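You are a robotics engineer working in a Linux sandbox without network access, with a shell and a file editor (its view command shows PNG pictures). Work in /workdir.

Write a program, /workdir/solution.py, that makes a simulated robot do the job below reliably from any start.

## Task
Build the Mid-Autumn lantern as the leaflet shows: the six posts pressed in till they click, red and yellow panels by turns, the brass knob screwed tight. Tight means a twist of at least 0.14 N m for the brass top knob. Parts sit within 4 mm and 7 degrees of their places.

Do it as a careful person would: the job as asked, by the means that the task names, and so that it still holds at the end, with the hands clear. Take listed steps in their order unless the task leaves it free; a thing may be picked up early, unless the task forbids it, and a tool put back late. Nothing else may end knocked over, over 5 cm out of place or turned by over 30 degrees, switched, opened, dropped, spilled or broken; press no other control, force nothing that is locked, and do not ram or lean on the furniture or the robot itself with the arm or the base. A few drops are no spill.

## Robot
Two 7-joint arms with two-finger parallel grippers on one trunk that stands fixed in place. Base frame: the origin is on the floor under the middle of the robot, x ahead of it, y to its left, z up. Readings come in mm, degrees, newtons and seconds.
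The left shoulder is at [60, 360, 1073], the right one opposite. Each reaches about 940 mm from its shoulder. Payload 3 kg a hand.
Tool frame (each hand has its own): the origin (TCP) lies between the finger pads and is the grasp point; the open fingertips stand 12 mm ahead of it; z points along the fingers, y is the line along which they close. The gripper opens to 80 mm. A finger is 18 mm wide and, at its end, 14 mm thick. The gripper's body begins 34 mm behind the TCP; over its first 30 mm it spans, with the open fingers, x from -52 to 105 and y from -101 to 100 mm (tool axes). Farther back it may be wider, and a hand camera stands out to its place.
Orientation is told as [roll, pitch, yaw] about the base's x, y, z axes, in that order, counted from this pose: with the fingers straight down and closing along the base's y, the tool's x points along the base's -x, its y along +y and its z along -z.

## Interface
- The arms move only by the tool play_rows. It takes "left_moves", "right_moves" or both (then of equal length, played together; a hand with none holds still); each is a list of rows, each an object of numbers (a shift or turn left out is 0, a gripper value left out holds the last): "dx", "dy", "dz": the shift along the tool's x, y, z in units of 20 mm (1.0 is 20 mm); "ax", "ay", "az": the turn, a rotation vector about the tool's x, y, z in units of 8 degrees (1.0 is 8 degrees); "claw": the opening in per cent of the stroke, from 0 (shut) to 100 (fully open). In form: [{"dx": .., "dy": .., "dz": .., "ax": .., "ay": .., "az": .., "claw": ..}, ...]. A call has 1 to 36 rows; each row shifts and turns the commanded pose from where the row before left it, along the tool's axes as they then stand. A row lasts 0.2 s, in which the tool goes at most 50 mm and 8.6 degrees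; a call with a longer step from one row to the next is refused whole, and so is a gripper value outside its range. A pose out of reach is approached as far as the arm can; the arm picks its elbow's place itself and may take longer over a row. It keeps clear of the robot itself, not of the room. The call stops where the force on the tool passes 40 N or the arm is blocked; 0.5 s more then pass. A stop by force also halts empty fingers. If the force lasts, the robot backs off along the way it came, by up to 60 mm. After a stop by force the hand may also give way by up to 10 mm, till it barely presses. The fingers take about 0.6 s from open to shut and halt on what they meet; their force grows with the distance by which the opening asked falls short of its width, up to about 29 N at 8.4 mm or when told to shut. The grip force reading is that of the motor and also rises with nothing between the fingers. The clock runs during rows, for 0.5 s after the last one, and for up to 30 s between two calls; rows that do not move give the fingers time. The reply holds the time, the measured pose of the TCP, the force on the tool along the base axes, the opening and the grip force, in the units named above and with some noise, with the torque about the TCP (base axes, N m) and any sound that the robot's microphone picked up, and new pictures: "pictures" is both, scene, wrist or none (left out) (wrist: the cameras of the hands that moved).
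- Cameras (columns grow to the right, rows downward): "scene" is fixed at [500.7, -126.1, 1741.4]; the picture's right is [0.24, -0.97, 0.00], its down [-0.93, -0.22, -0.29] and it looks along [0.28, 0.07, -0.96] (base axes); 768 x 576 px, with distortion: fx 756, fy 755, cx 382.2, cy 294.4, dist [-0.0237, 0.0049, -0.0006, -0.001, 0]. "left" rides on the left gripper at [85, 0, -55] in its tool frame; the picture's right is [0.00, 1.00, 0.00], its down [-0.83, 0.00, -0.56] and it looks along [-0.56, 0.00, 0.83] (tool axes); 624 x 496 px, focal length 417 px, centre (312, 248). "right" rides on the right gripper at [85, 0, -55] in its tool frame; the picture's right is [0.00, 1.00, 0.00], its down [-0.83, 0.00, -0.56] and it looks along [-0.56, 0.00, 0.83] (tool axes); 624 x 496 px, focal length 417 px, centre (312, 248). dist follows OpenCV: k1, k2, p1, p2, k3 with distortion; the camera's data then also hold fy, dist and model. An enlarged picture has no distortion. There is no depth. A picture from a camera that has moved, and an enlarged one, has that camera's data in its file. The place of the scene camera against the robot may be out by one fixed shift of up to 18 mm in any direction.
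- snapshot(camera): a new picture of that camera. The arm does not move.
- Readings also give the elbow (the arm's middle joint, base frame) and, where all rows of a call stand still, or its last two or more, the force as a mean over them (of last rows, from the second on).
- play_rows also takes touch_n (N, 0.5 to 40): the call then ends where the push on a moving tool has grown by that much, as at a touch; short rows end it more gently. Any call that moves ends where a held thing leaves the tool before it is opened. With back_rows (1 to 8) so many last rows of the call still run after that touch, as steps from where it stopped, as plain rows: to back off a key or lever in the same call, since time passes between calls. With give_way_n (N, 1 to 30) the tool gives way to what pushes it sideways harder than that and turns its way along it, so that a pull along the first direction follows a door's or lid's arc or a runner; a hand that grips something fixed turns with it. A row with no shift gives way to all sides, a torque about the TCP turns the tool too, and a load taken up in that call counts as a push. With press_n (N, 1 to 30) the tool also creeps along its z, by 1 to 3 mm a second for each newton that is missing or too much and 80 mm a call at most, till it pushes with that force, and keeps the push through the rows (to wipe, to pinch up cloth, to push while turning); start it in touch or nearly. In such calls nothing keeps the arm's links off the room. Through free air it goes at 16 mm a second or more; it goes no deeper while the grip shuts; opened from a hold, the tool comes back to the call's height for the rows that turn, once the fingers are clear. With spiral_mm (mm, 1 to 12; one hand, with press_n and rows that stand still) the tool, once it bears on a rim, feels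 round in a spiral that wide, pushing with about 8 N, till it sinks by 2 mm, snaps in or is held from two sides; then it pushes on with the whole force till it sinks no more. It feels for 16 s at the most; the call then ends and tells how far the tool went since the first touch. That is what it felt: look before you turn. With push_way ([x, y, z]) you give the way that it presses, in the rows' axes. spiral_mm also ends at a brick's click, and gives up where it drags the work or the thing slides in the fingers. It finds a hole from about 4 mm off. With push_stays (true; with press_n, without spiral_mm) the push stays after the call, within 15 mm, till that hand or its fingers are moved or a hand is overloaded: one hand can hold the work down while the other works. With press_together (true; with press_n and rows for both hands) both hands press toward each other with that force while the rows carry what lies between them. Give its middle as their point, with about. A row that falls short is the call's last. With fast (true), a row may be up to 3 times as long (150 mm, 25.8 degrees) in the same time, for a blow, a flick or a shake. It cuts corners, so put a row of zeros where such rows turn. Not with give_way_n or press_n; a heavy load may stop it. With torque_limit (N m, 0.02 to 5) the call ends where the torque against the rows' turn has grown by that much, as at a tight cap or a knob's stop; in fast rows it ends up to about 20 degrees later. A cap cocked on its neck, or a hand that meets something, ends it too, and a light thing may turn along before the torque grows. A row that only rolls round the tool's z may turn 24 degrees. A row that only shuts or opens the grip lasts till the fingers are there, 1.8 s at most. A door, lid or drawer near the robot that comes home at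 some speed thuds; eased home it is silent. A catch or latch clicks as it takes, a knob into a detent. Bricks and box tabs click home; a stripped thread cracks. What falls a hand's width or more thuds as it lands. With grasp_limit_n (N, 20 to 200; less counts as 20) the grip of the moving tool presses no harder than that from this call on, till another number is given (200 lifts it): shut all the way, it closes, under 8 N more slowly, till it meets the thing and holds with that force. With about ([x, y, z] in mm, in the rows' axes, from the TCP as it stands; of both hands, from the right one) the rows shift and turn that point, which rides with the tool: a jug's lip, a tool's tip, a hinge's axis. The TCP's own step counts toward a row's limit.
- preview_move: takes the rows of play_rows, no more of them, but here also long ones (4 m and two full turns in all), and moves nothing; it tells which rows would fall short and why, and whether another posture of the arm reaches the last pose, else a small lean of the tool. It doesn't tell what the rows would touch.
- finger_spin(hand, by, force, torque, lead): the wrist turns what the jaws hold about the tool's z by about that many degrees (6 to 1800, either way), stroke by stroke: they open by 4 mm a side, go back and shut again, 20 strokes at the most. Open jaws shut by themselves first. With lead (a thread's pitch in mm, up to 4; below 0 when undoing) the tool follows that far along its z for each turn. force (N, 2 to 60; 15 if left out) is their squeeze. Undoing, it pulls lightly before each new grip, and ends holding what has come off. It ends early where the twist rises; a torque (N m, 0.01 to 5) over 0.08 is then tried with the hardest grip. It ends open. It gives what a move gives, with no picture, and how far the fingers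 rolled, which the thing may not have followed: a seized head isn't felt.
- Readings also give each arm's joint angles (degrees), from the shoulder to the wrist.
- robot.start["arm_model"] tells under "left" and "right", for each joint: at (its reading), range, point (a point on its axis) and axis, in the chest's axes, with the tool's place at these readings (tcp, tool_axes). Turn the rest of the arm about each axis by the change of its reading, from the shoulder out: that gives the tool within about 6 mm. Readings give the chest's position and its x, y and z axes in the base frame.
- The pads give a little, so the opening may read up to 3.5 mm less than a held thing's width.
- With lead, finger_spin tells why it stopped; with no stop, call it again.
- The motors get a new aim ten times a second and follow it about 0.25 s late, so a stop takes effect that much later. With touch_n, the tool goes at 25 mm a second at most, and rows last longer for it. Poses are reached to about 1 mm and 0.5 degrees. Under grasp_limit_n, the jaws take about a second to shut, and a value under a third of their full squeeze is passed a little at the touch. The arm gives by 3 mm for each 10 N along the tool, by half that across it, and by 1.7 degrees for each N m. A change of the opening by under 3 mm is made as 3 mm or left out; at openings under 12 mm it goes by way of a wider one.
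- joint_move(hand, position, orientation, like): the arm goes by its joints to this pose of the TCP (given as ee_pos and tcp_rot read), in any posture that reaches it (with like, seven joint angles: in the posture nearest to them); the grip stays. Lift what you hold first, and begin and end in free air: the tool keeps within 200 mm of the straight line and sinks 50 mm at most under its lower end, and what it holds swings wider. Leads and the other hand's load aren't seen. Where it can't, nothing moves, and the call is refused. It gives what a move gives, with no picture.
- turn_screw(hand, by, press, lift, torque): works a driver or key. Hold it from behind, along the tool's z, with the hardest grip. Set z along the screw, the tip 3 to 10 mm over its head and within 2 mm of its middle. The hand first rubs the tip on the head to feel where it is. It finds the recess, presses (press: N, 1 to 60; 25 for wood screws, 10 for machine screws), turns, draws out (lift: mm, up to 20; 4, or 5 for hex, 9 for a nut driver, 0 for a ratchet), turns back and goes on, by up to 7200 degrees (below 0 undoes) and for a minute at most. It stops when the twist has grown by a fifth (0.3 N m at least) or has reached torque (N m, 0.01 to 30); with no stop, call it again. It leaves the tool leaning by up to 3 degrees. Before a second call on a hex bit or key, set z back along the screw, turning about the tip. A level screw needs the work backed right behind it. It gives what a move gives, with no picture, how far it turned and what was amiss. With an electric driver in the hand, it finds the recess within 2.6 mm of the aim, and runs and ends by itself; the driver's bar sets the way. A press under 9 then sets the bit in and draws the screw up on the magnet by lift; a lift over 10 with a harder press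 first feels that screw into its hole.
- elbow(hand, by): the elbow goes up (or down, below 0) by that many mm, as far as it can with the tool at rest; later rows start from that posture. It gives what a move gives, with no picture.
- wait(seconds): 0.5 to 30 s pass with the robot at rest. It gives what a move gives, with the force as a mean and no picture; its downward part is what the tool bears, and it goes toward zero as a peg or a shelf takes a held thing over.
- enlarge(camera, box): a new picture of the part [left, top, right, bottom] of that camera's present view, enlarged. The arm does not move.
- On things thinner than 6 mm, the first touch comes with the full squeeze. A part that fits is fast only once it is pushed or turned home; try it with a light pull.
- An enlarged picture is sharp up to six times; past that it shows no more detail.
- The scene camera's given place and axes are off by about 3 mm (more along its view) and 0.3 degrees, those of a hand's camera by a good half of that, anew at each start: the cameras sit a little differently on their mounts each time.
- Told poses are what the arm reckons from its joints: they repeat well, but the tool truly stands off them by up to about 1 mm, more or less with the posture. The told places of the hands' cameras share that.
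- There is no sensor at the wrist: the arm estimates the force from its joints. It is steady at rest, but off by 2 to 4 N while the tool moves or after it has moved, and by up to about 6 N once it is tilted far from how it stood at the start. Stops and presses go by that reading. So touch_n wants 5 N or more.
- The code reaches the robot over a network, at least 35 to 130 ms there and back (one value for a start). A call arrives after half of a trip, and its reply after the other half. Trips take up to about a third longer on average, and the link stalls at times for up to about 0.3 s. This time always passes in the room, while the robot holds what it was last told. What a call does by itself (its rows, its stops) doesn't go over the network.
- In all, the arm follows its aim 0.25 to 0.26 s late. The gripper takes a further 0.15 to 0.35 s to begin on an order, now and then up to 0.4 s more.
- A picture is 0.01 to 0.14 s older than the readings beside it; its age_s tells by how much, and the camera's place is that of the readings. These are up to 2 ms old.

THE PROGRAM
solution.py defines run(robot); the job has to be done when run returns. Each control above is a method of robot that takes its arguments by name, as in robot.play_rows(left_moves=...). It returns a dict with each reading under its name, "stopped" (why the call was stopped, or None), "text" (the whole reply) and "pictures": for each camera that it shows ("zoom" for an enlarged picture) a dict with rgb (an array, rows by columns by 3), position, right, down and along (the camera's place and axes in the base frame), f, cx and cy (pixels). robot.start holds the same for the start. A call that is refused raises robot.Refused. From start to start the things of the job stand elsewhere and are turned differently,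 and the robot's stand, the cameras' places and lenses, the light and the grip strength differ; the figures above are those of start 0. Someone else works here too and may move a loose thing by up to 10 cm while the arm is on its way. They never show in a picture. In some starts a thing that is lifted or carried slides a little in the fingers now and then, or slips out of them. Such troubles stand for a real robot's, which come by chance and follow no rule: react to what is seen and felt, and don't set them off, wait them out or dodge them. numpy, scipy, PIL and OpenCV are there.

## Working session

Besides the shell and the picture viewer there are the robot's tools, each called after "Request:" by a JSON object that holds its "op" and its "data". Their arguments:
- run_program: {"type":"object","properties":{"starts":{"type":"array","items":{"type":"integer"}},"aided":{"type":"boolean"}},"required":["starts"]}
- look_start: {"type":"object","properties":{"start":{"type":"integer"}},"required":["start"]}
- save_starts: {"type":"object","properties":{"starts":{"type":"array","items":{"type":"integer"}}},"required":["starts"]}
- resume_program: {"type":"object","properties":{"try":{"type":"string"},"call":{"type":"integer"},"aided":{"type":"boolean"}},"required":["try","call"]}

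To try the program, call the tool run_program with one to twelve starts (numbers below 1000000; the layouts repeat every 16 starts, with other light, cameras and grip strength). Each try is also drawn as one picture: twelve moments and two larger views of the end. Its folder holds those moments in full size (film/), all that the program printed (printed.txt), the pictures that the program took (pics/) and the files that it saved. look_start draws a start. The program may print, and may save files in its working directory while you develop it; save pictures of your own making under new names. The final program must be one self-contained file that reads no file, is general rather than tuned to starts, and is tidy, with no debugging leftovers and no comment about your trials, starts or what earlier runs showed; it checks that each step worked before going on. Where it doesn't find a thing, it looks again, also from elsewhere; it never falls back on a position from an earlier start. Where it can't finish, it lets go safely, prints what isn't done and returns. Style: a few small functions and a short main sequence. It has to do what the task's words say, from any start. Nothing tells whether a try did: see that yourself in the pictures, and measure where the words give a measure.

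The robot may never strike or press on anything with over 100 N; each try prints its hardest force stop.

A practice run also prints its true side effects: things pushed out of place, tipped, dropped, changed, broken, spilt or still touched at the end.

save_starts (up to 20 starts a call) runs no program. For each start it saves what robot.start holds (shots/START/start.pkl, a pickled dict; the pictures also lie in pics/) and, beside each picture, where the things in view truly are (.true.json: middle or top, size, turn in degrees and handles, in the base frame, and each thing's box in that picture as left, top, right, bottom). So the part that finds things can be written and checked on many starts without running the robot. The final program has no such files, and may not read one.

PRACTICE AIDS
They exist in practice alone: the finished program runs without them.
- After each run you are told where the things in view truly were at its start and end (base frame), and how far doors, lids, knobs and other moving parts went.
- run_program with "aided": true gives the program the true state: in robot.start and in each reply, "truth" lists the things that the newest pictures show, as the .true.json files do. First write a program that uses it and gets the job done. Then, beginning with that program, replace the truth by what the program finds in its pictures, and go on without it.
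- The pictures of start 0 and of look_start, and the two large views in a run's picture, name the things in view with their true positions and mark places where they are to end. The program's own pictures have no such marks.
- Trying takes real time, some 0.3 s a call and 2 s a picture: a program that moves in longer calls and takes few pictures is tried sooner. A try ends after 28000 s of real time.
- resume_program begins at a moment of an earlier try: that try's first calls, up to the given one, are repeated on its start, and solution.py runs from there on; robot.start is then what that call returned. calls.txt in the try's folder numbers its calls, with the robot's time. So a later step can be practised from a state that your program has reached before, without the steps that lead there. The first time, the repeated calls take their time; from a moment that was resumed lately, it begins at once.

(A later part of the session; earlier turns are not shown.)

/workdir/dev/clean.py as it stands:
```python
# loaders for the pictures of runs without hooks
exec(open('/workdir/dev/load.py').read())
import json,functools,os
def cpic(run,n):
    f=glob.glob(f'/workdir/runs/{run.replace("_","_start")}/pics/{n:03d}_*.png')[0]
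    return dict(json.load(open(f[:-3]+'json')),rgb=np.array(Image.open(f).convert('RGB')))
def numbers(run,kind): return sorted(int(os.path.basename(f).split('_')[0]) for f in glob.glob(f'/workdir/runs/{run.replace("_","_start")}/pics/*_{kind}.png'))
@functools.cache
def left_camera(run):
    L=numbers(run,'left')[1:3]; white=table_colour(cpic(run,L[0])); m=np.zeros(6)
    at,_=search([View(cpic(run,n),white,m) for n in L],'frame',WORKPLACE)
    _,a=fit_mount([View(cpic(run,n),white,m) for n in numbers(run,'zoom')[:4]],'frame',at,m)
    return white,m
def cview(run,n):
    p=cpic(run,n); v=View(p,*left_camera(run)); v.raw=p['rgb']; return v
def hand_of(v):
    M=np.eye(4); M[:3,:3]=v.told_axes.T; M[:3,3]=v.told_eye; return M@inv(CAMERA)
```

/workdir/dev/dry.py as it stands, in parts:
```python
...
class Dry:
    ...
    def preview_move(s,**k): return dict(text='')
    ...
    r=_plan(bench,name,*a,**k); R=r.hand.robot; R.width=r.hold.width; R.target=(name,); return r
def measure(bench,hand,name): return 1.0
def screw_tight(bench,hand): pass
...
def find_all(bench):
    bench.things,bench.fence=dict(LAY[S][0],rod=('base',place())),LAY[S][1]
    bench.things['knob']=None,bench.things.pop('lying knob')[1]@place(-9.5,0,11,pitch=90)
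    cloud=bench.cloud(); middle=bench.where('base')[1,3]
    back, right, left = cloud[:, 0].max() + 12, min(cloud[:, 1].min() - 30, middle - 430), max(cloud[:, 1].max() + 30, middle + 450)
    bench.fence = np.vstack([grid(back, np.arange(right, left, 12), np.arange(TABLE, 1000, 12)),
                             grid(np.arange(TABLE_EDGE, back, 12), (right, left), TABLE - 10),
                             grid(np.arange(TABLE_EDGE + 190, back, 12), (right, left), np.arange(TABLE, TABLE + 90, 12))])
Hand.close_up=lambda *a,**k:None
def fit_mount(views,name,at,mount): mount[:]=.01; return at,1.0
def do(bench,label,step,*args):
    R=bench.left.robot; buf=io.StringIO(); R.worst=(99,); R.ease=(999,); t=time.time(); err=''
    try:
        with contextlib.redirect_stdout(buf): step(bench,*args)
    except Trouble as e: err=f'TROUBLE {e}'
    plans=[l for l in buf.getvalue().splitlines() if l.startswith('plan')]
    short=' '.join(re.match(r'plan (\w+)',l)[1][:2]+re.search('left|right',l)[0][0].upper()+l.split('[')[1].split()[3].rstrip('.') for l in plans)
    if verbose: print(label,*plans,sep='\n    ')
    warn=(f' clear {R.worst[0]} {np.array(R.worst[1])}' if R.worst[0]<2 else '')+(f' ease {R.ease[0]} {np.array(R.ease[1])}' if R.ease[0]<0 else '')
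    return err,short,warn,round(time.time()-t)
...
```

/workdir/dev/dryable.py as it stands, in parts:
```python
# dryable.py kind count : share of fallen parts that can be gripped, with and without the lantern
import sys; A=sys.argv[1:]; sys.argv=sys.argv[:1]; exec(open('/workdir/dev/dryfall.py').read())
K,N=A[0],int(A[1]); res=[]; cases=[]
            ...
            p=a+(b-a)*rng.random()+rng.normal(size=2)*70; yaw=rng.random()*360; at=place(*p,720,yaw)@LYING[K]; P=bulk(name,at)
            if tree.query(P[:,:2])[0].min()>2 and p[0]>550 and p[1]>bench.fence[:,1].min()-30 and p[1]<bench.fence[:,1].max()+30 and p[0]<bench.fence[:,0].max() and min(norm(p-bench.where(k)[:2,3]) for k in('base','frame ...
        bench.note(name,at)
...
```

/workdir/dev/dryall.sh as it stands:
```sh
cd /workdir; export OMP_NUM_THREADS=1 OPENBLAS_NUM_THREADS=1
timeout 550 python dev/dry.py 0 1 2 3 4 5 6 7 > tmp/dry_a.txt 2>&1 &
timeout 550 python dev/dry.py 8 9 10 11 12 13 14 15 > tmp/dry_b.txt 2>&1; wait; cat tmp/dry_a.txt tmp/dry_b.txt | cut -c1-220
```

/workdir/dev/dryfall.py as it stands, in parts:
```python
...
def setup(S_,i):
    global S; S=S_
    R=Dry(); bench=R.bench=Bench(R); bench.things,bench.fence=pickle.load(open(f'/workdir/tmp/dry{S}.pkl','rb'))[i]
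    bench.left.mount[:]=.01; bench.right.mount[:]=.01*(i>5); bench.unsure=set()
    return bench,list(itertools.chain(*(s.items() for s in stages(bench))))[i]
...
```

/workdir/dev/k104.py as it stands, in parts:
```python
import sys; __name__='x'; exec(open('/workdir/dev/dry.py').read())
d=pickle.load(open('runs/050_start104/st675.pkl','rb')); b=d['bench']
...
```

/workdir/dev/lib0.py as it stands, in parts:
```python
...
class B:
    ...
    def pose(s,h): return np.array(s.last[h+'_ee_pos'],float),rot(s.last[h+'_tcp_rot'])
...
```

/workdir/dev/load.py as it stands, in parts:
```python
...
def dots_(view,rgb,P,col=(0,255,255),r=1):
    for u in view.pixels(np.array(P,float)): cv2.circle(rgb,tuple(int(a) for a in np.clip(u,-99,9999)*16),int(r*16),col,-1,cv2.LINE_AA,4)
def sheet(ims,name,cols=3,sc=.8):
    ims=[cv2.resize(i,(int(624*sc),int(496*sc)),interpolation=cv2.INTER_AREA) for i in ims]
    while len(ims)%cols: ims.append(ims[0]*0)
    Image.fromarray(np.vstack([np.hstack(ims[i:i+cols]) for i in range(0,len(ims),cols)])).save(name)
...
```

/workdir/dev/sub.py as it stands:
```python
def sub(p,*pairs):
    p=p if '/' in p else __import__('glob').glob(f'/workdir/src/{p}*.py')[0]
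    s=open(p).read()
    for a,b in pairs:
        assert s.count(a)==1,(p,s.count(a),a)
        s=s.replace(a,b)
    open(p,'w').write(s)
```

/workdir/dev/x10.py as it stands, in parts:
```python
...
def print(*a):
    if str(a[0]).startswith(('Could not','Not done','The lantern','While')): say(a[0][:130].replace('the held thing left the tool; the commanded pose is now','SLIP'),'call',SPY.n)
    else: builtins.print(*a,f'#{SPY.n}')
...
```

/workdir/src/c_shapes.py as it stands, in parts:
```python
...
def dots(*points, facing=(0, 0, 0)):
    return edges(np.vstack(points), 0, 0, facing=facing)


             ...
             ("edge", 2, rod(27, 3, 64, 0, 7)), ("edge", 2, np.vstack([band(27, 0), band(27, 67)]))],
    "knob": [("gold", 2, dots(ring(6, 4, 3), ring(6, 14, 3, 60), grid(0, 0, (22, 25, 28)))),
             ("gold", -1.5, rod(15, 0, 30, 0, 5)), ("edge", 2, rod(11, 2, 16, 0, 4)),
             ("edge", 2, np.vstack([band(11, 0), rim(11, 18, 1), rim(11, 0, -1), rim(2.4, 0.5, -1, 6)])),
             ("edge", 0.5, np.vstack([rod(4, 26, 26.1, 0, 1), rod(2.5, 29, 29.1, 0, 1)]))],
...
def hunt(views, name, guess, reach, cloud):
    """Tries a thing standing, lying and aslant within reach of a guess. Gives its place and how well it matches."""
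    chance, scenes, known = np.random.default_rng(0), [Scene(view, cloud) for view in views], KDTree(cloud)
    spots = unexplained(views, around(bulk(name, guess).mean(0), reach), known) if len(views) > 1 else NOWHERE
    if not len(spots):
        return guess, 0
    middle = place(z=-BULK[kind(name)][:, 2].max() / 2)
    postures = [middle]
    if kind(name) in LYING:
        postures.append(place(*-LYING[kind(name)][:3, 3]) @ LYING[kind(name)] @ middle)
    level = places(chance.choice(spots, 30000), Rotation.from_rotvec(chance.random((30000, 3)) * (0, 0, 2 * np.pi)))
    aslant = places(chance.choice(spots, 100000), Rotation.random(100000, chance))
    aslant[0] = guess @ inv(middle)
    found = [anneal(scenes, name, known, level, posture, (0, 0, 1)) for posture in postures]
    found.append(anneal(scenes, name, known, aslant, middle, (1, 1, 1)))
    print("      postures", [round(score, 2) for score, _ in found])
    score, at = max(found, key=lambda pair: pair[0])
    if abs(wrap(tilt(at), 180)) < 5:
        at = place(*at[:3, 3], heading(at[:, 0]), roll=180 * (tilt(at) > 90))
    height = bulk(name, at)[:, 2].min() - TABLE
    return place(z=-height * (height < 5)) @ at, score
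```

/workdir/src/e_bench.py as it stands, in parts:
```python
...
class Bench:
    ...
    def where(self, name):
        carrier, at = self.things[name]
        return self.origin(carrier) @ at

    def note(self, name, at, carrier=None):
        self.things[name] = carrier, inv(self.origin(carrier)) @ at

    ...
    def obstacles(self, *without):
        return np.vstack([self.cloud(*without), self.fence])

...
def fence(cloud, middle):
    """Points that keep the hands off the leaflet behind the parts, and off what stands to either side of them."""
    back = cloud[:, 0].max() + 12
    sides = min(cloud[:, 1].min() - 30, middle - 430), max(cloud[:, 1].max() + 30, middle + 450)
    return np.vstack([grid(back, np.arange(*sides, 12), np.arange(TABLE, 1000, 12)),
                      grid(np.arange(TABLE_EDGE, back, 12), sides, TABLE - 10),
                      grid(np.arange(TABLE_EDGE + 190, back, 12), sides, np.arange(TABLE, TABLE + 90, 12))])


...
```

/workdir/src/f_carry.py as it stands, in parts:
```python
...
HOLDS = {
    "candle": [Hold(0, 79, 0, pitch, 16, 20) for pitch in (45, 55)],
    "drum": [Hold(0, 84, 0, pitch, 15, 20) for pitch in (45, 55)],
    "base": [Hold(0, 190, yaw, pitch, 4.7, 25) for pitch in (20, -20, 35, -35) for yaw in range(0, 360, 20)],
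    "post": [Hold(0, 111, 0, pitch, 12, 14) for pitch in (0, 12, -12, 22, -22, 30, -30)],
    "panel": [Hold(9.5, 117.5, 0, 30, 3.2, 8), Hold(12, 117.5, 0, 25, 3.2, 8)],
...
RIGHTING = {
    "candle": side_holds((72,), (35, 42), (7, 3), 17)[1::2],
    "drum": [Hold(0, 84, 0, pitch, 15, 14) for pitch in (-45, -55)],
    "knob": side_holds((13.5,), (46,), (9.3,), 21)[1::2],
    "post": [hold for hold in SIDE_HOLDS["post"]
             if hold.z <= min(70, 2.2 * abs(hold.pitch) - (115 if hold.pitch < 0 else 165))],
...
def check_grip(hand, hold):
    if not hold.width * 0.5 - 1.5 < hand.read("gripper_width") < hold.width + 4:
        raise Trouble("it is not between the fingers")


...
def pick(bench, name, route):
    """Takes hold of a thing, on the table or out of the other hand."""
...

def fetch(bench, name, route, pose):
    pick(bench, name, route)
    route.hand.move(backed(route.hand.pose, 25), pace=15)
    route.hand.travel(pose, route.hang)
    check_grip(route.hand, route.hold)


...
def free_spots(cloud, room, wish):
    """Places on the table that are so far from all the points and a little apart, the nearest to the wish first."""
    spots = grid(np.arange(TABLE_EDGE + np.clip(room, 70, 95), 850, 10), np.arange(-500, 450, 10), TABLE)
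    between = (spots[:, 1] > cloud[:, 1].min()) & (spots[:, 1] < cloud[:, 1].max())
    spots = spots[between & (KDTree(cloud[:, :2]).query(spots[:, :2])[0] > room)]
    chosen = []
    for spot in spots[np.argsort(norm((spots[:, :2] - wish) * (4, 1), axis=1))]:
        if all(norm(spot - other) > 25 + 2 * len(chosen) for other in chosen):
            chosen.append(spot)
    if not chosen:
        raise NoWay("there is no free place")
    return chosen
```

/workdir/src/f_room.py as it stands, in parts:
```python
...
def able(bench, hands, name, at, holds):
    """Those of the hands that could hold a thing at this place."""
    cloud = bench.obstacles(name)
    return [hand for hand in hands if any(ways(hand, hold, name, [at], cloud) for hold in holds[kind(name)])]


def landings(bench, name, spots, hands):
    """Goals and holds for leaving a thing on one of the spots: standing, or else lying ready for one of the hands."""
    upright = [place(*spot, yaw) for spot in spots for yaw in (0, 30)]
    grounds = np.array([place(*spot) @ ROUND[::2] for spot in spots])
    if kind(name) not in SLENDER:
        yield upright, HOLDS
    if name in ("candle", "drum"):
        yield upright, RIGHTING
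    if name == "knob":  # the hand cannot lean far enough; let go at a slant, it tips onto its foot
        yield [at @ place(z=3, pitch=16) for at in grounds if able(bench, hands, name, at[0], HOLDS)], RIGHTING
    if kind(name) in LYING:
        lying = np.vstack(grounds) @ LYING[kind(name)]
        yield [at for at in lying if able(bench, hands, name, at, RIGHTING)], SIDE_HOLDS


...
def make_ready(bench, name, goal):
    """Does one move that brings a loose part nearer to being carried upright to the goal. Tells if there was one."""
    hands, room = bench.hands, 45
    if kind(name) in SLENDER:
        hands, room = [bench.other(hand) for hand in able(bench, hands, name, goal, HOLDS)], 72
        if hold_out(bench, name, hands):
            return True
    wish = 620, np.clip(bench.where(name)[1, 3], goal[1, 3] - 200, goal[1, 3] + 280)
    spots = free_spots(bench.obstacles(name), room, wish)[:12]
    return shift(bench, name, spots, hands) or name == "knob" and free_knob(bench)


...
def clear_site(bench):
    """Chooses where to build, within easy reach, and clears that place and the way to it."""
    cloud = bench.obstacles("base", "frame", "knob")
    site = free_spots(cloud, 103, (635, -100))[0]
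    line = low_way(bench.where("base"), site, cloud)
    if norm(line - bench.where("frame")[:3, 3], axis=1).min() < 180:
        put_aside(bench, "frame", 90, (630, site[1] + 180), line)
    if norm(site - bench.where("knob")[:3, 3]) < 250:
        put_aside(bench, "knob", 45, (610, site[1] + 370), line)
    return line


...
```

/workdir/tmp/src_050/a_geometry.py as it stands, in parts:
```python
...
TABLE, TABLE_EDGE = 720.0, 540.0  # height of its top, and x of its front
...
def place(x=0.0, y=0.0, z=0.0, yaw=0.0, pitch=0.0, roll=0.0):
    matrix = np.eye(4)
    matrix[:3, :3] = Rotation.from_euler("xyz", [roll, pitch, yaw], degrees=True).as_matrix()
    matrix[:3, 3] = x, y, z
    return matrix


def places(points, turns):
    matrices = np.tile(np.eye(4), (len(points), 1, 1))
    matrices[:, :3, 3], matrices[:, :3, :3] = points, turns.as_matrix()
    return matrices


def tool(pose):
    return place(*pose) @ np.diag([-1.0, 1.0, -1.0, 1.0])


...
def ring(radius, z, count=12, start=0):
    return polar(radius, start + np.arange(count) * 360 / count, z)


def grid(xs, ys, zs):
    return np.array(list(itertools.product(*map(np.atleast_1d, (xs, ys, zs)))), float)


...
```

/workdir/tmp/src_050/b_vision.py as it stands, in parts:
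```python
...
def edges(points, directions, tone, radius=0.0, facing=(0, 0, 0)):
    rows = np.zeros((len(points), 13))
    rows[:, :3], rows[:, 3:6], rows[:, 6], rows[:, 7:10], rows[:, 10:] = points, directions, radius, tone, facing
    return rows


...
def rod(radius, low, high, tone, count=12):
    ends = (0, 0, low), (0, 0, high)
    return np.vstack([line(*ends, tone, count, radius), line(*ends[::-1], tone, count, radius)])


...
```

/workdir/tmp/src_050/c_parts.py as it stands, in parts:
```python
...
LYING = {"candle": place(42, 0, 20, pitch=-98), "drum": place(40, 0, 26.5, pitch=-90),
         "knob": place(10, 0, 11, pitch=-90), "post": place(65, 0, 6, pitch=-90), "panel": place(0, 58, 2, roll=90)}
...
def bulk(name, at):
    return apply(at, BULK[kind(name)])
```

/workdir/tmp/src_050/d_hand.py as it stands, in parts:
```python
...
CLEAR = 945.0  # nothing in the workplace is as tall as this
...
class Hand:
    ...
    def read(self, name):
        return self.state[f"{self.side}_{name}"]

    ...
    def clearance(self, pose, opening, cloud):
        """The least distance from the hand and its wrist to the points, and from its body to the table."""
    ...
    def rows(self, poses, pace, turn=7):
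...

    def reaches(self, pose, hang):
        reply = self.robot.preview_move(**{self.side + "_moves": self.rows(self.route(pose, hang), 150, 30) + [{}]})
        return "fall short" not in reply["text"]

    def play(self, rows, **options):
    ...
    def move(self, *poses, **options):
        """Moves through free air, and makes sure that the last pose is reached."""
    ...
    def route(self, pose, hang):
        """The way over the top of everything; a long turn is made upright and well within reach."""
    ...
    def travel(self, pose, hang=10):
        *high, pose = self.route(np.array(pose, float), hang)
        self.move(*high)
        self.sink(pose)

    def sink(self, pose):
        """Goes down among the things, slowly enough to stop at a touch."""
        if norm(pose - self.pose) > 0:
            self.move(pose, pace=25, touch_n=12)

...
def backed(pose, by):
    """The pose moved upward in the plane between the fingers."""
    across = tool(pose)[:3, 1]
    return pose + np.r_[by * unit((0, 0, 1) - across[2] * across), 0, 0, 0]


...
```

View /workdir/tmp/m.png

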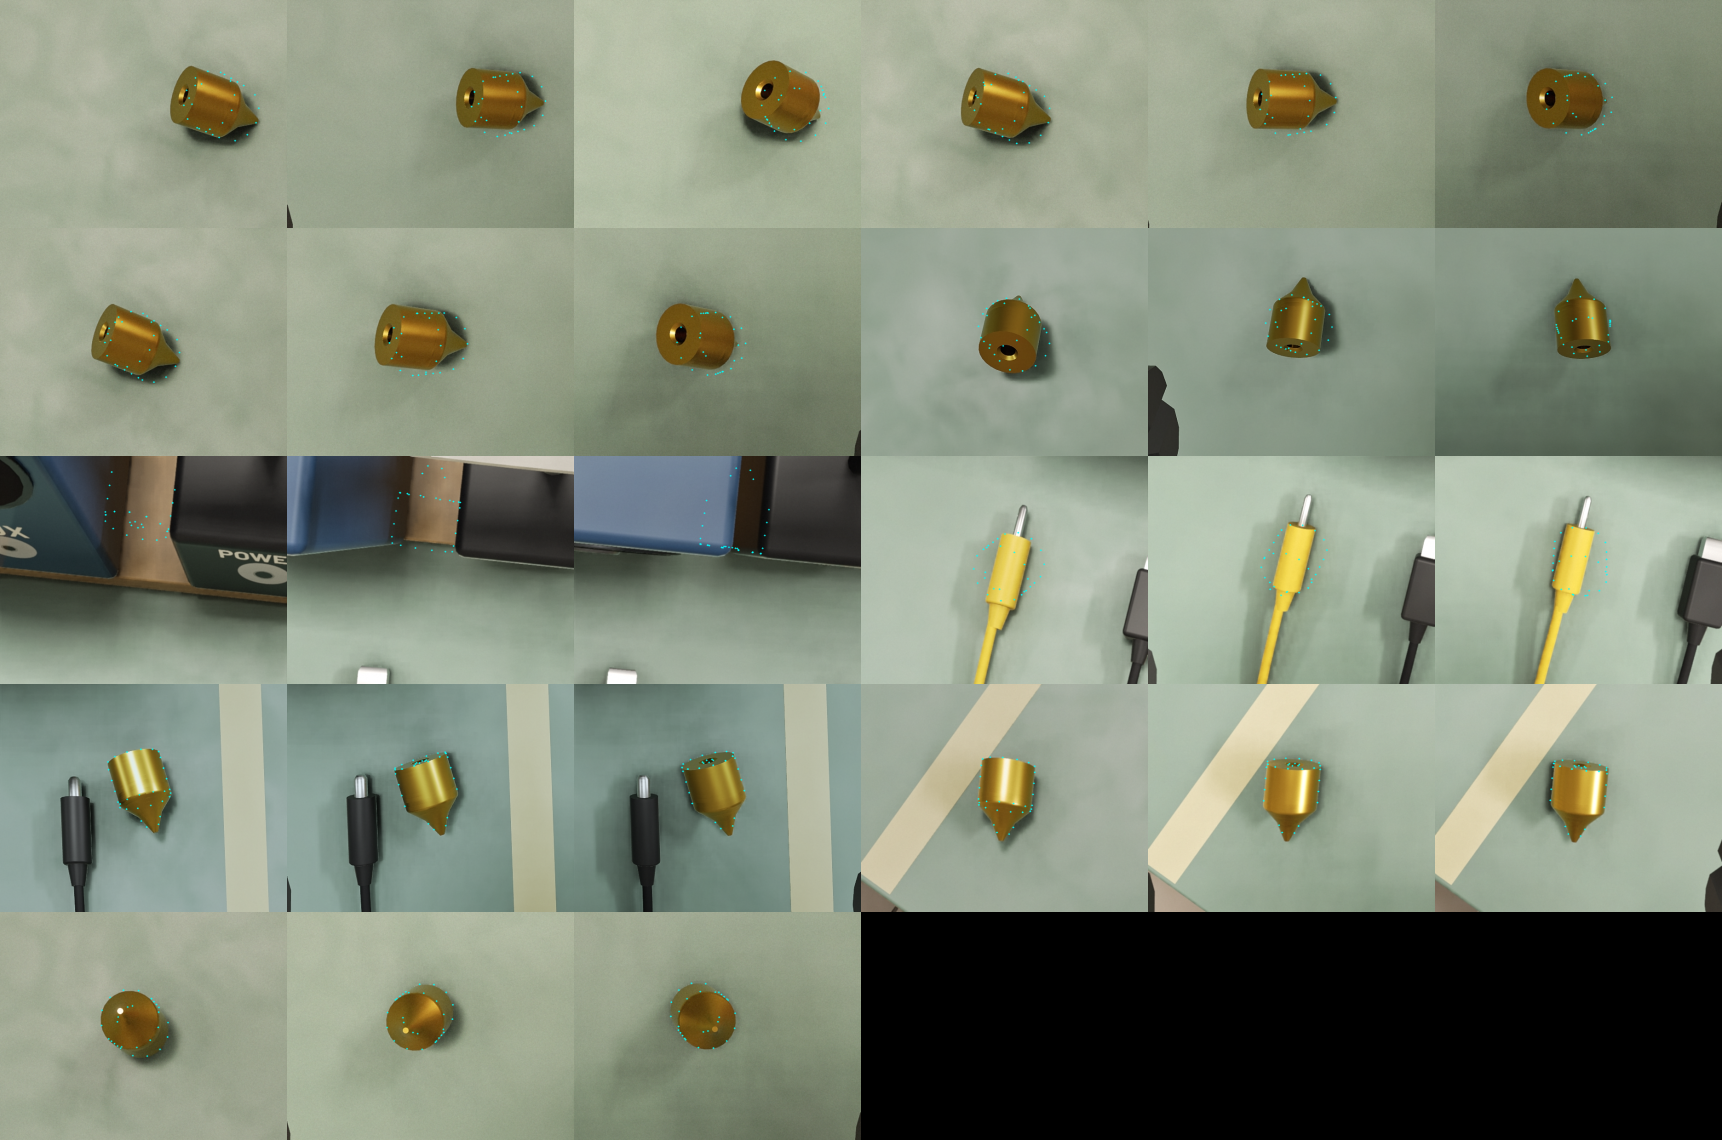

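```bash
cd /workdir && cat > tmp/ed.py <<'E'
exec(open('dev/sub.py').read())
sub('c_shapes',('''    "knob": [("gold", 2, dots(ring(6, 4, 3), ring(6, 14, 3, 60), grid(0, 0, (22, 25, 28)))),
             ("gold", -1.5, rod(15, 0, 30, 0, 5)), ("edge", 2, rod(11, 2, 16, 0, 4)),
''','''    "knob": [("gold", 2, dots(ring(9.5, 1.5, 6), ring(9.5, 17, 6, 30), grid(0, 0, (24, 26, 28, 30)))),
             ("gold", -2, np.vstack([rod(14, 0, 30, 0, 3), edges([(0, 0, 9)] * 10, ring(1, 0, 10), 0, 16)])),
             ("edge", 2, rod(11, 2, 16, 0, 4)),
'''),('''    level = places(''','''    if name == "knob":  # it also comes to rest on its cone
        postures.append(place(pitch=-125.5) @ middle)
    level = places('''))
E
python tmp/ed.py; export OMP_NUM_THREADS=1 OPENBLAS_NUM_THREADS=1; python dev/knobset.py 9 155 14 > tmp/a.txt & time python /workdir/dev/knobset.py 0 9 1 pic; wait; cat /workdir/tmp/a.txt
```

```text
155
052_119 649 3 was 125 None now 125 0.75 [0.6, 0.53, 0.75, 0.68]
052_119 706 4 was 125 None now 126 0.76 [0.62, 0.57, 0.76, 0.63]
052_119 763 4 was 125 None now 125 0.77 [0.64, 0.58, 0.77, 0.64]
052_127 743 4 was 125 None now 126 0.79 [0.6, 0.58, 0.79, 0.64]
052_126 642 4 was -1 None now 126 0.44 [0.39, 0.4, 0.44, 0.42]
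052_126 661 4 was -1 None now 37 0.44 [0.41, 0.41, 0.44, 0.44]
052_118 193 4 was 90 None now 90 0.72 [0.6, 0.72, 0.59, 0.66]
052_126 582 4 was 90 None now 90 0.71 [0.58, 0.71, 0.59, 0.64]
052_119 864 4 was 0 None now 0 0.8 [0.8, 0.54, 0.51, 0.78]
155
042_start1 168 4 was 90 0.73 now 90 0.73 [0.66, 0.73, 0.61, 0.65] 0.4 2
042_start2 1820 4 was 0 0.8 now 0 0.8 [0.8, 0.51, 0.51, 0.78] 0.1 0
043_start80 103 4 was 90 0.72 now 90 0.72 [0.66, 0.72, 0.6, 0.66] 0.6 -1
043_start84 566 3 was 0 0.8 now 0 0.8 [0.8, 0.53, 0.53, 0.78] 0.1 0
043_start89 522 4 was 90 0.71 now 90 0.72 [0.62, 0.72, 0.6, 0.63] 0.2 0
049_start100 580 4 was 90 0.72 now 90 0.72 [0.6, 0.72, 0.6, 0.64] 0.2 -1
049_start93 634 4 was 90 0.69 now 90 0.71 [0.61, 0.71, 0.61, 0.65] 0.2 -1
049_start97 610 4 was 0 0.81 now 0 0.81 [0.81, 0.52, 0.51, 0.79] 0.1 0
050_start106 226 4 was 90 0.71 now 90 0.71 [0.6, 0.71, 0.62, 0.65] 0.2 -2
050_start110 105 4 was 90 0.71 now 90 0.73 [0.58, 0.73, 0.63, 0.63] 0.5 1
050_start114 530 4 was 0 0.8 now 0 0.8 [0.8, 0.52, 0.51, 0.78] 0.1 0
real	3m7.083s
user	3m4.943s
sys	0m0.463s
```

View /workdir/tmp/m.png

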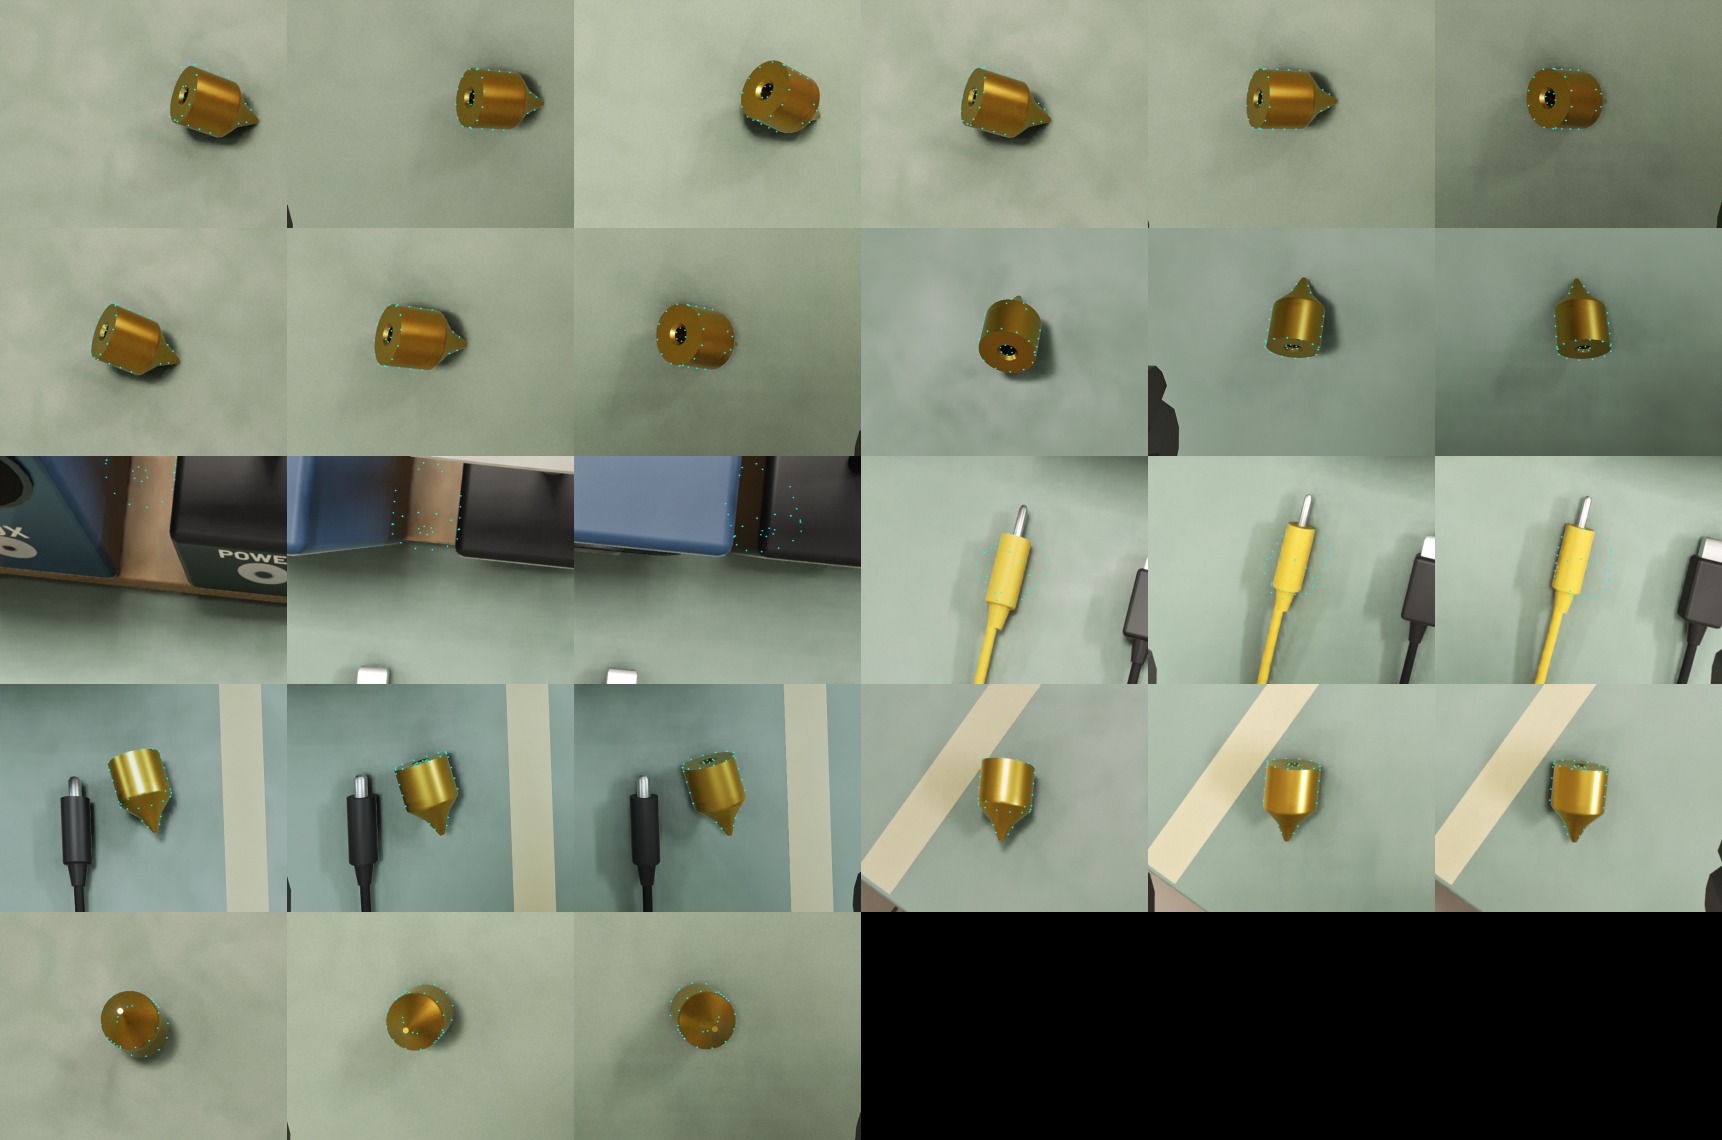

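```bash
cd /workdir && cat > tmp/ed.py <<'E'
exec(open('dev/sub.py').read())
sub('d_',('''    def reaches(self, pose, hang):
        reply = self.robot.preview_move(**{self.side + "_moves": self.rows(self.route(pose, hang), 150, 30) + [{}]})
        return "fall short" not in reply["text"]
''','''    def follows(self, poses):
        reply = self.robot.preview_move(**{self.side + "_moves": self.rows(poses, 150, 30) + [{}]})
        return "fall short" not in reply["text"]

    def reaches(self, pose, hang):
        return self.follows(self.route(pose, hang))
'''))
sub('f_carry',('''def fetch(bench, name, route, pose):
    pick(bench, name, route)
    route.hand.move(backed(route.hand.pose, 25), pace=15)
    route.hand.travel(pose, route.hang)
    check_grip(route.hand, route.hold)
''','''def low_route(bench, name, hand, goal):
    """The lowest free way on which to carry a thing to over the goal, so that it has not far to fall; or none."""
    cloud, grasp = bench.obstacles(name), bench.things[name][1]
    known, way = KDTree(cloud), np.array(hand.route(goal, 0)[:-1])

    def gap(pose):
        load = bulk(name, tool(pose) @ grasp)
        return min(hand.clearance(pose, hand.read("gripper_width"), cloud), *known.query(load)[0], *load[:, 2] - TABLE)

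    for lift in (0, 20, 45, 80, 120):
        way[:, 2] = max(hand.pose[2], goal[2]) + lift
        if all(gap(pose) > 6 for pose in np.vstack(np.linspace(way[:-1], way[1:], 40))) and hand.follows([*way, goal]):
            return list(way)


def fetch(bench, name, route, pose):
    hand = route.hand
    pick(bench, name, route)
    hand.move(backed(hand.pose, 25), pace=15)
    if pose[2] < CLEAR and (way := low_route(bench, name, hand, pose)):
        hand.move(*way, pace=15)
        hand.sink(pose)
    else:
        hand.travel(pose, route.hang)
    check_grip(hand, route.hold)
'''))
sub('f_room',('''    wish = 620, np.clip(bench.where(name)[1, 3], goal[1, 3] - 200, goal[1, 3] + 280)
''','''    depth = 690 if name == "knob" else 620  # the knob rolls far, so it is kept well back from the table's edge
    wish = depth, np.clip(bench.where(name)[1, 3], goal[1, 3] - 200, goal[1, 3] + 250)
'''),('(610, site[1] + 370)','(680, site[1] + 330)'))
E
python tmp/ed.py; cat >> dev/dry.py <<'E'
E
python - <<'E'
exec(open('/workdir/dev/sub.py').read())
sub('/workdir/dev/dry.py',('def measure(bench,hand,name): return 1.0','''_low=low_route
def low_route(bench,name,hand,goal):
    w=_low(bench,name,hand,goal); print('low',f'({round(w[0][2]-TABLE) if w else "HIGH"}>{goal[0]:.0f},{goal[1]:.0f})'); return w
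def measure(bench,hand,name): return 1.0'''),
("if l.startswith('plan')]","if l.startswith(('plan','low'))]"),("short=' '.join(re.match","short=' '.join(l[4:] if l[0]=='l' else re.match"))
E
bash dev/dryall.sh
```

```text
0 base [635.  30.] caL45|drL45|frL0 (38>664,220) knL-70 (122>690,330) baL-35|knL-44 (42>651,281) knL0 calls 361 17 s
1 base [635. -50.] caL45|drL45|frL0 (38>664,140) knL-110 (42>680,280) baL-35|knL-44 (42>641,201) knL0 calls 364 18 s
2 base [635. -40.] caL45|drL45|frL0 (38>664,140) knL-44 (42>680,292) baL35|knL0 calls 356 7 s
3 base [ 635. -100.] caL45|drL45|frL0 (38>596,90) knL90 (39>680,230) baL35|knL-44 (42>651,141) knL0 calls 367 35 s
4 base [635.  -0.] caL45|drL45|frL0 (38>664,180) knL-90 (39>680,330) baL35|knL-44 (42>651,261) knL0 calls 366 19 s
5 base [635. -10.] caL45|drL45|frL0 (38>664,180) knL90 (39>680,320) baL-20|knL-44 (42>651,231) knL0 calls 362 30 s
6 base [ 635. -100.] caR45|drR45|frL0 (38>596,80) knL-44 (87>651,241) baR-20|knL0 calls 349 11 s
7 base [ 635. -100.] caL45|drL55|frL0 (38>596,80) knL-90 (39>680,230) baR-20|knL-44 (42>651,201) knL0 calls 363 24 s
8 base [635.   0.] caL45|drL45|frL0 (38>664,250) knL-70 (127>700,350) baL-35|knL-44 (42>651,251) knL0 calls 362 17 s
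9 base [635. -40.] caL45|drL45|frL0 (38>664,150) knL-90 (39>680,290) baL-35|knL-44 (42>651,201) knL0 calls 361 28 s
10 base [635. -90.] caL45|drL45|frL0 (38>664,100) knL110 (42>680,240) baL-35|knL-44 (42>651,171) knL0 calls 365 28 s
11 base [ 635. -100.] caL45|drL45|frL0 (38>596,90) knL-90 (39>680,230) baL35|knL-44 (42>641,151) knL0 calls 362 32 s
12 base [635.   0.] caL45|drL45|frL0 (38>664,190) knL110 (47>680,330) baL-20|knL-44 (42>651,301) knL0 calls 364 16 s
13 base [635.  10.] caL45|drL45|frL0 (38>664,200) knL90 (39>680,340) baL35|knL-44 (42>651,261) knL0 calls 360 17 s
14 base [ 635. -100.] caL45|drL55|frL0 (38>664,150) knL-110 (42>650,260) baR20|knL-44 (42>651,161) knL0 calls 366 17 s
   15 press in post 4   clear 1.9 [ 854. -263.  843.    3.  -12.   -0.]
15 base [635. -50.] caL45|drL45|knL-44 (42>680,282) baL-20|knL0 calls 346 8 s
```

```bash
cd /workdir && cat > tmp/ed.py <<'E'
exec(open('dev/sub.py').read())
sub('f_room',('''        yield [at @ place(z=3, pitch=16) for at in grounds if able(bench, hands, name, at[0], HOLDS)], RIGHTING
''','''        yield from ((at @ place(z=3, pitch=16), RIGHTING) for at in grounds if able(bench, hands, name, at[0], HOLDS))
'''))
E
python tmp/ed.py; bash dev/dryall.sh; cat > tmp/t.py <<'E'
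exec(open('/workdir/dev/clean.py').read())
ims=[]
for run,n in (('052_118',158),('052_118',690),('052_118',171),('052_126',618)):
    v=cview(run,n); im=v.raw.copy()
    dots_(v,im,grid(range(700,901,50),range(250,451,50),720),(255,0,0),1.5); dots_(v,im,[(750,300,720)],(0,0,255),3)
    ims.append(im)
sheet(ims,'tmp/m.png',2,1.3)
E
python tmp/t.py
```

```text
0 base [635.  30.] caL45|drL45|frL0 (38>664,220) knL-70 (122>690,330) baL-35|knL-44 (42>690,282) knL0 calls 361 14 s
1 base [635. -50.] caL45|drL45|frL0 (38>664,140) knL-110 (42>680,280) baL-35|knL-44 (42>690,202) knL0 calls 364 15 s
2 base [635. -40.] caL45|drL45|frL0 (38>664,140) knL-44 (42>680,292) baL35|knL0 calls 356 6 s
3 base [ 635. -100.] caL45|drL45|frL0 (38>596,90) knL90 (39>680,230) baL35|knL-44 (42>690,152) knL0 calls 367 29 s
4 base [635.  -0.] caL45|drL45|frL0 (38>664,180) knL-90 (39>680,330) baL35|knL-44 (42>690,252) knL0 calls 366 15 s
5 base [635. -10.] caL45|drL45|frL0 (38>664,180) knL90 (39>680,320) baL-20|knL-44 (42>690,242) knL0 calls 362 27 s
6 base [ 635. -100.] caR45|drR45|frL0 (38>596,80) knL-44 (42>680,232) baR-20|knL0 calls 350 10 s
7 base [ 635. -100.] caL45|drL55|frL0 (38>596,80) knL-90 (39>680,230) baR-20|knL-44 (42>690,152) knL0 calls 363 19 s
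8 base [635.   0.] caL45|drL45|frL0 (38>664,250) knL-70 (127>700,350) baL-35|knL-44 (42>690,252) knL0 calls 362 14 s
9 base [635. -40.] caL45|drL45|frL0 (38>664,150) knL-90 (39>680,290) baL-35|knL-44 (42>690,212) knL0 calls 361 22 s
10 base [635. -90.] caL45|drL45|frL0 (38>664,100) knL110 (42>680,240) baL-35|knL-44 (42>690,162) knL0 calls 365 23 s
11 base [ 635. -100.] caL45|drL45|frL0 (38>596,90) knL-90 (39>680,230) baL35|knL-44 (42>690,152) knL0 calls 362 27 s
12 base [635.   0.] caL45|drL45|frL0 (38>664,190) knL110 (47>680,330) baL-20|knL-44 (42>690,252) knL0 calls 364 13 s
13 base [635.  10.] caL45|drL45|frL0 (38>664,200) knL90 (39>680,340) baL35|knL-44 (42>690,262) knL0 calls 360 14 s
14 base [ 635. -100.] caL45|drL55|frL0 (38>664,150) knL-110 (42>650,260) baR20|knL-44 (42>690,152) knL0 calls 366 13 s
   15 press in post 4   clear 1.9 [ 854. -263.  843.    3.  -12.   -0.]
15 base [635. -50.] caL45|drL45|knL-44 (42>680,282) baL-20|knL0 calls 346 6 s
```

View /workdir/tmp/m.png

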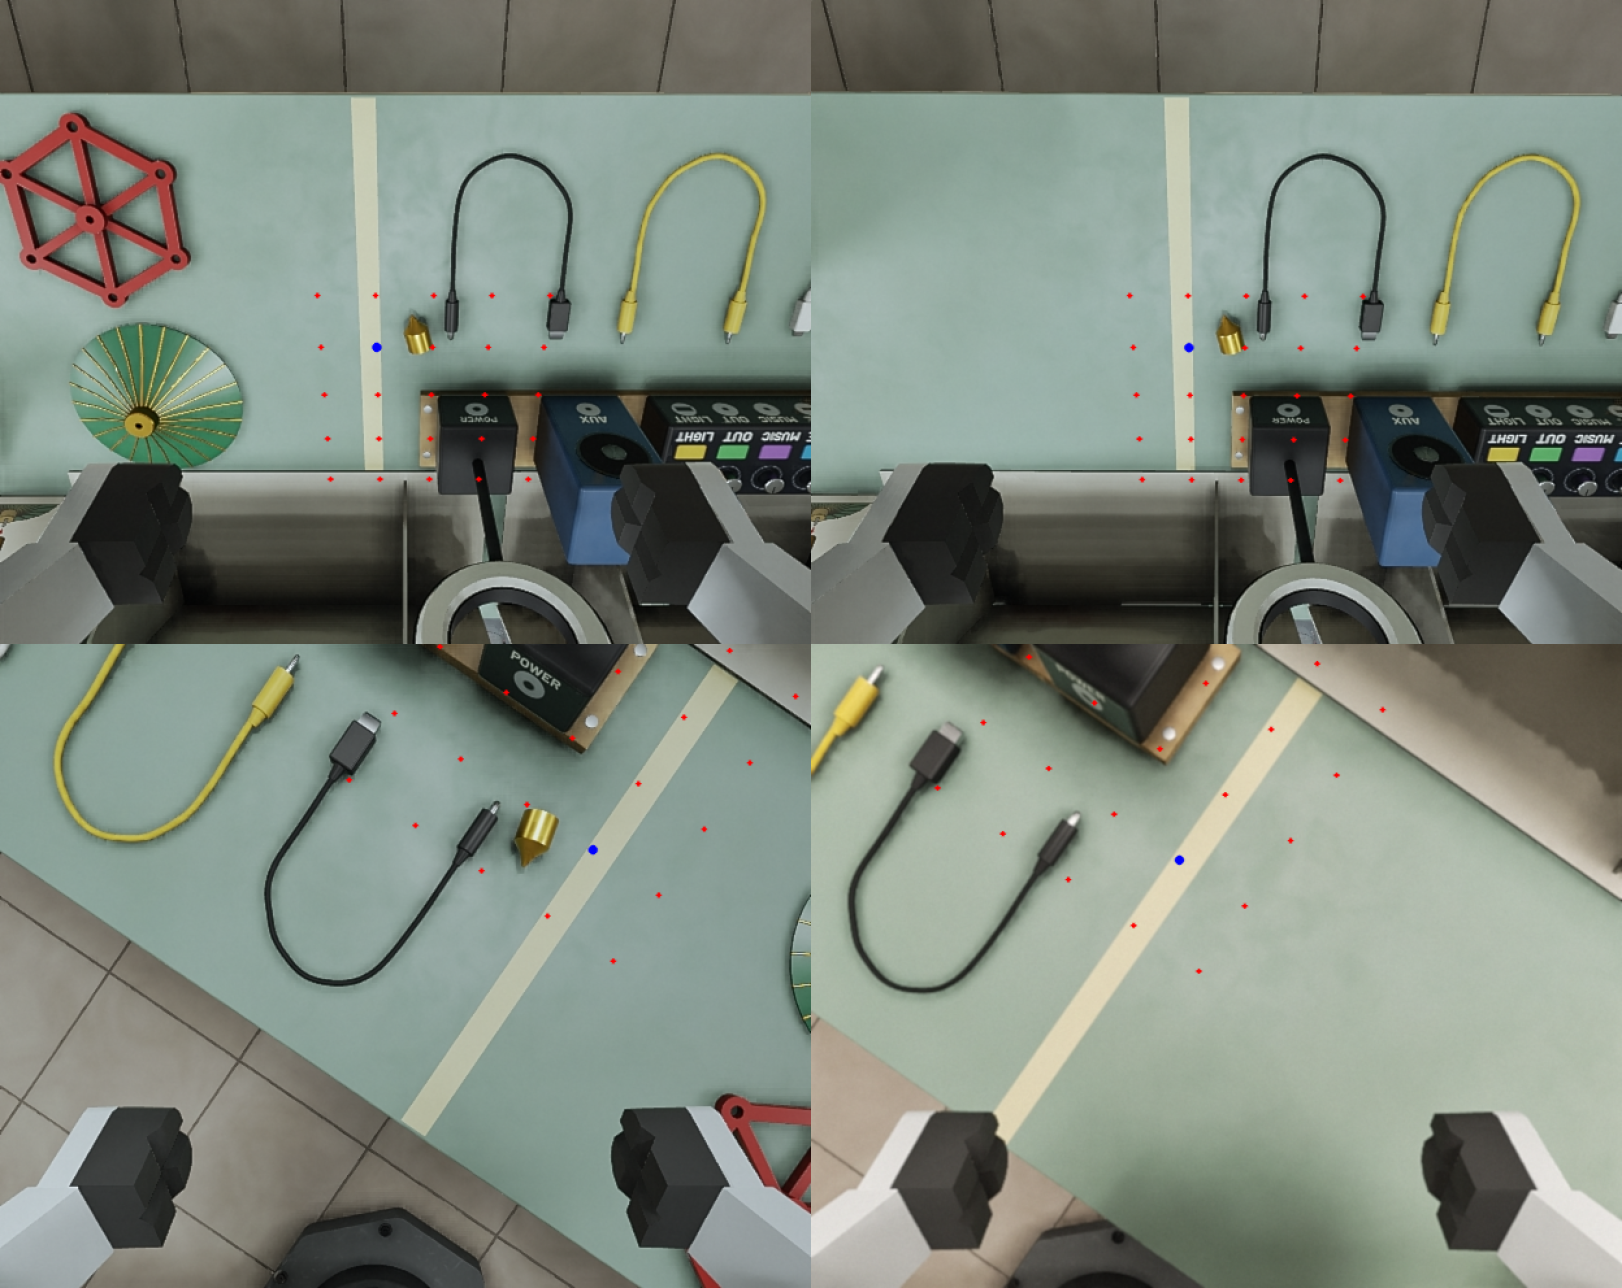

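```bash
cd /workdir && cat > tmp/ed.py <<'E'
exec(open('dev/sub.py').read())
sub('e_',('''    return np.vstack([grid(back, np.arange(*sides, 12), np.arange(TABLE, 1000, 12)),
                      grid(np.arange(TABLE_EDGE, back, 12), sides, TABLE - 10),
                      grid(np.arange(TABLE_EDGE + 190, back, 12), sides, np.arange(TABLE, TABLE + 90, 12))])
''','''    beyond = np.ravel(sides + np.outer(range(0, 150, 15), (-1, 1)))
    return np.vstack([grid(back, np.arange(*sides, 12), np.arange(TABLE, 1000, 12)),
                      grid(np.arange(TABLE_EDGE, back, 12), sides, TABLE - 10),  # bounds for putting things down
                      grid(np.arange(TABLE_EDGE + 235, back, 15), beyond, np.arange(TABLE, TABLE + 100, 15))])
'''))
sub('f_carry',('''    between = (spots[:, 1] > cloud[:, 1].min()) & (spots[:, 1] < cloud[:, 1].max())
''','''    bounds = cloud[cloud[:, 2] < TABLE - 5, 1]
    between = (spots[:, 1] > bounds.min()) & (spots[:, 1] < bounds.max())
'''))
s=open('dev/dry.py').read(); a=s.index("    back, right, left ="); b=s.index("Hand.close_up=")
open('dev/dry.py','w').write(s[:a]+"    bench.fence=fence(cloud,middle)\n"+s[b:])
for f in ('dev/dryfall.py','dev/dryable.py'):
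    s=open(f).read().replace("fence[:,1].min()-30","fence[:,1].min()+105").replace("fence[:,1].max()+30","fence[:,1].max()-105"); open(f,'w').write(s)
E
python tmp/ed.py; bash dev/dryall.sh; cat > tmp/t.py <<'E'
import sys; sys.argv=sys.argv[:1]; exec(open('/workdir/dev/dryfall.py').read())
cone=place(10,0,19.4,pitch=-125.5)
for S_,at in [(6,place(734,336,720,15)@LYING['knob'])]+[(7,place(x,y,720,yaw)@cone) for x,y,yaw in ((620,200,0),(690,150,90),(760,250,180),(690,150,270),(780,150,0))]:
    bench,(label,step)=setup(S_,20); bench.note('knob',at); print(S_,round(bulk('knob',at)[:,2].min(),1),*do(bench,label,*step),flush=True)
E
timeout 330 python tmp/t.py
```

```text
0 base [635.  30.] caL45|drL45|frL0 (38>664,220) knL-70 (122>690,330) baL-35|knL-44 (42>690,282) knL0 calls 361 16 s
1 base [635. -50.] caL45|drL45|frL0 (38>664,140) knL-110 (42>680,280) baL-35|knL-44 (42>690,202) knL0 calls 364 18 s
2 base [635. -40.] caL45|drL45|frL0 (38>664,140) knL-44 (42>680,292) baL35|knL0 calls 356 7 s
3 base [ 635. -100.] caL45|drL45|frL0 (38>596,90) knL90 (39>680,230) baL35|knL-44 (42>690,152) knL0 calls 367 36 s
4 base [635.  -0.] caL45|drL45|frL0 (38>664,180) knL-90 (39>680,330) baL35|knL-44 (42>690,252) knL0 calls 366 20 s
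5 base [635. -10.] caL45|drL45|frL0 (38>664,180) knL90 (39>680,320) baL-20|knL-44 (42>690,242) knL0 calls 362 31 s
6 base [ 635. -100.] caR45|drR45|frL0 (38>596,80) knL-44 (42>680,232) baR-20|knL0 calls 350 12 s
7 base [ 635. -100.] caL45|drL55|frL0 (38>596,80) knL-90 (39>680,230) baR-20|knL-44 (42>690,152) knL0 calls 363 25 s
8 base [635.   0.] caL45|drL45|frL0 (38>664,250) knL-70 (127>700,350) baL-35|knL-44 (42>690,252) knL0 calls 362 16 s
9 base [635. -40.] caL45|drL45|frL0 (38>664,150) knL-90 (39>680,290) baL-35|knL-44 (42>690,212) knL0 calls 361 26 s
10 base [635. -90.] caL45|drL45|frL0 (38>664,100) knL110 (42>680,240) baL-35|knL-44 (42>690,162) knL0 calls 365 29 s
11 base [ 635. -100.] caL45|drL45|frL0 (38>596,90) knL-90 (39>680,230) baL35|knL-44 (42>690,152) knL0 calls 362 34 s
12 base [635.   0.] caL45|drL45|frL0 (38>664,190) knL110 (47>680,330) baL-20|knL-44 (42>690,252) knL0 calls 364 15 s
13 base [635.  10.] caL45|drL45|frL0 (38>664,200) knL90 (39>680,340) baL35|knL-44 (42>690,262) knL0 calls 360 17 s
14 base [ 635. -100.] caL45|drL55|frL0 (38>664,150) knL-110 (42>650,260) baR20|knL-44 (42>690,152) knL0 calls 367 17 s
   15 press in post 4   clear 1.9 [ 854. -263.  843.    3.  -12.   -0.]
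15 base [635. -50.] caL45|drL45|knL-44 (42>680,282) baL-20|knL0 calls 346 7 s
6 720.0  knL-50 (42>690,220) knL-44 (42>690,152) knL0  18
7 718.4  knL-110 (44>650,100) knL-44 (42>689,99) knL0  31
7 718.4  knL-110 (44>650,100) knL-44 (42>689,99) knL0  23
7 718.4  knL130 (43>690,220) knL-44 (42>690,152) knL0  16
7 718.4  knL110 (44>690,250) knL-44 (42>690,152) knL0  29
7 718.4  knL110 (44>690,260) knL-44 (42>690,152) knL0  26
```

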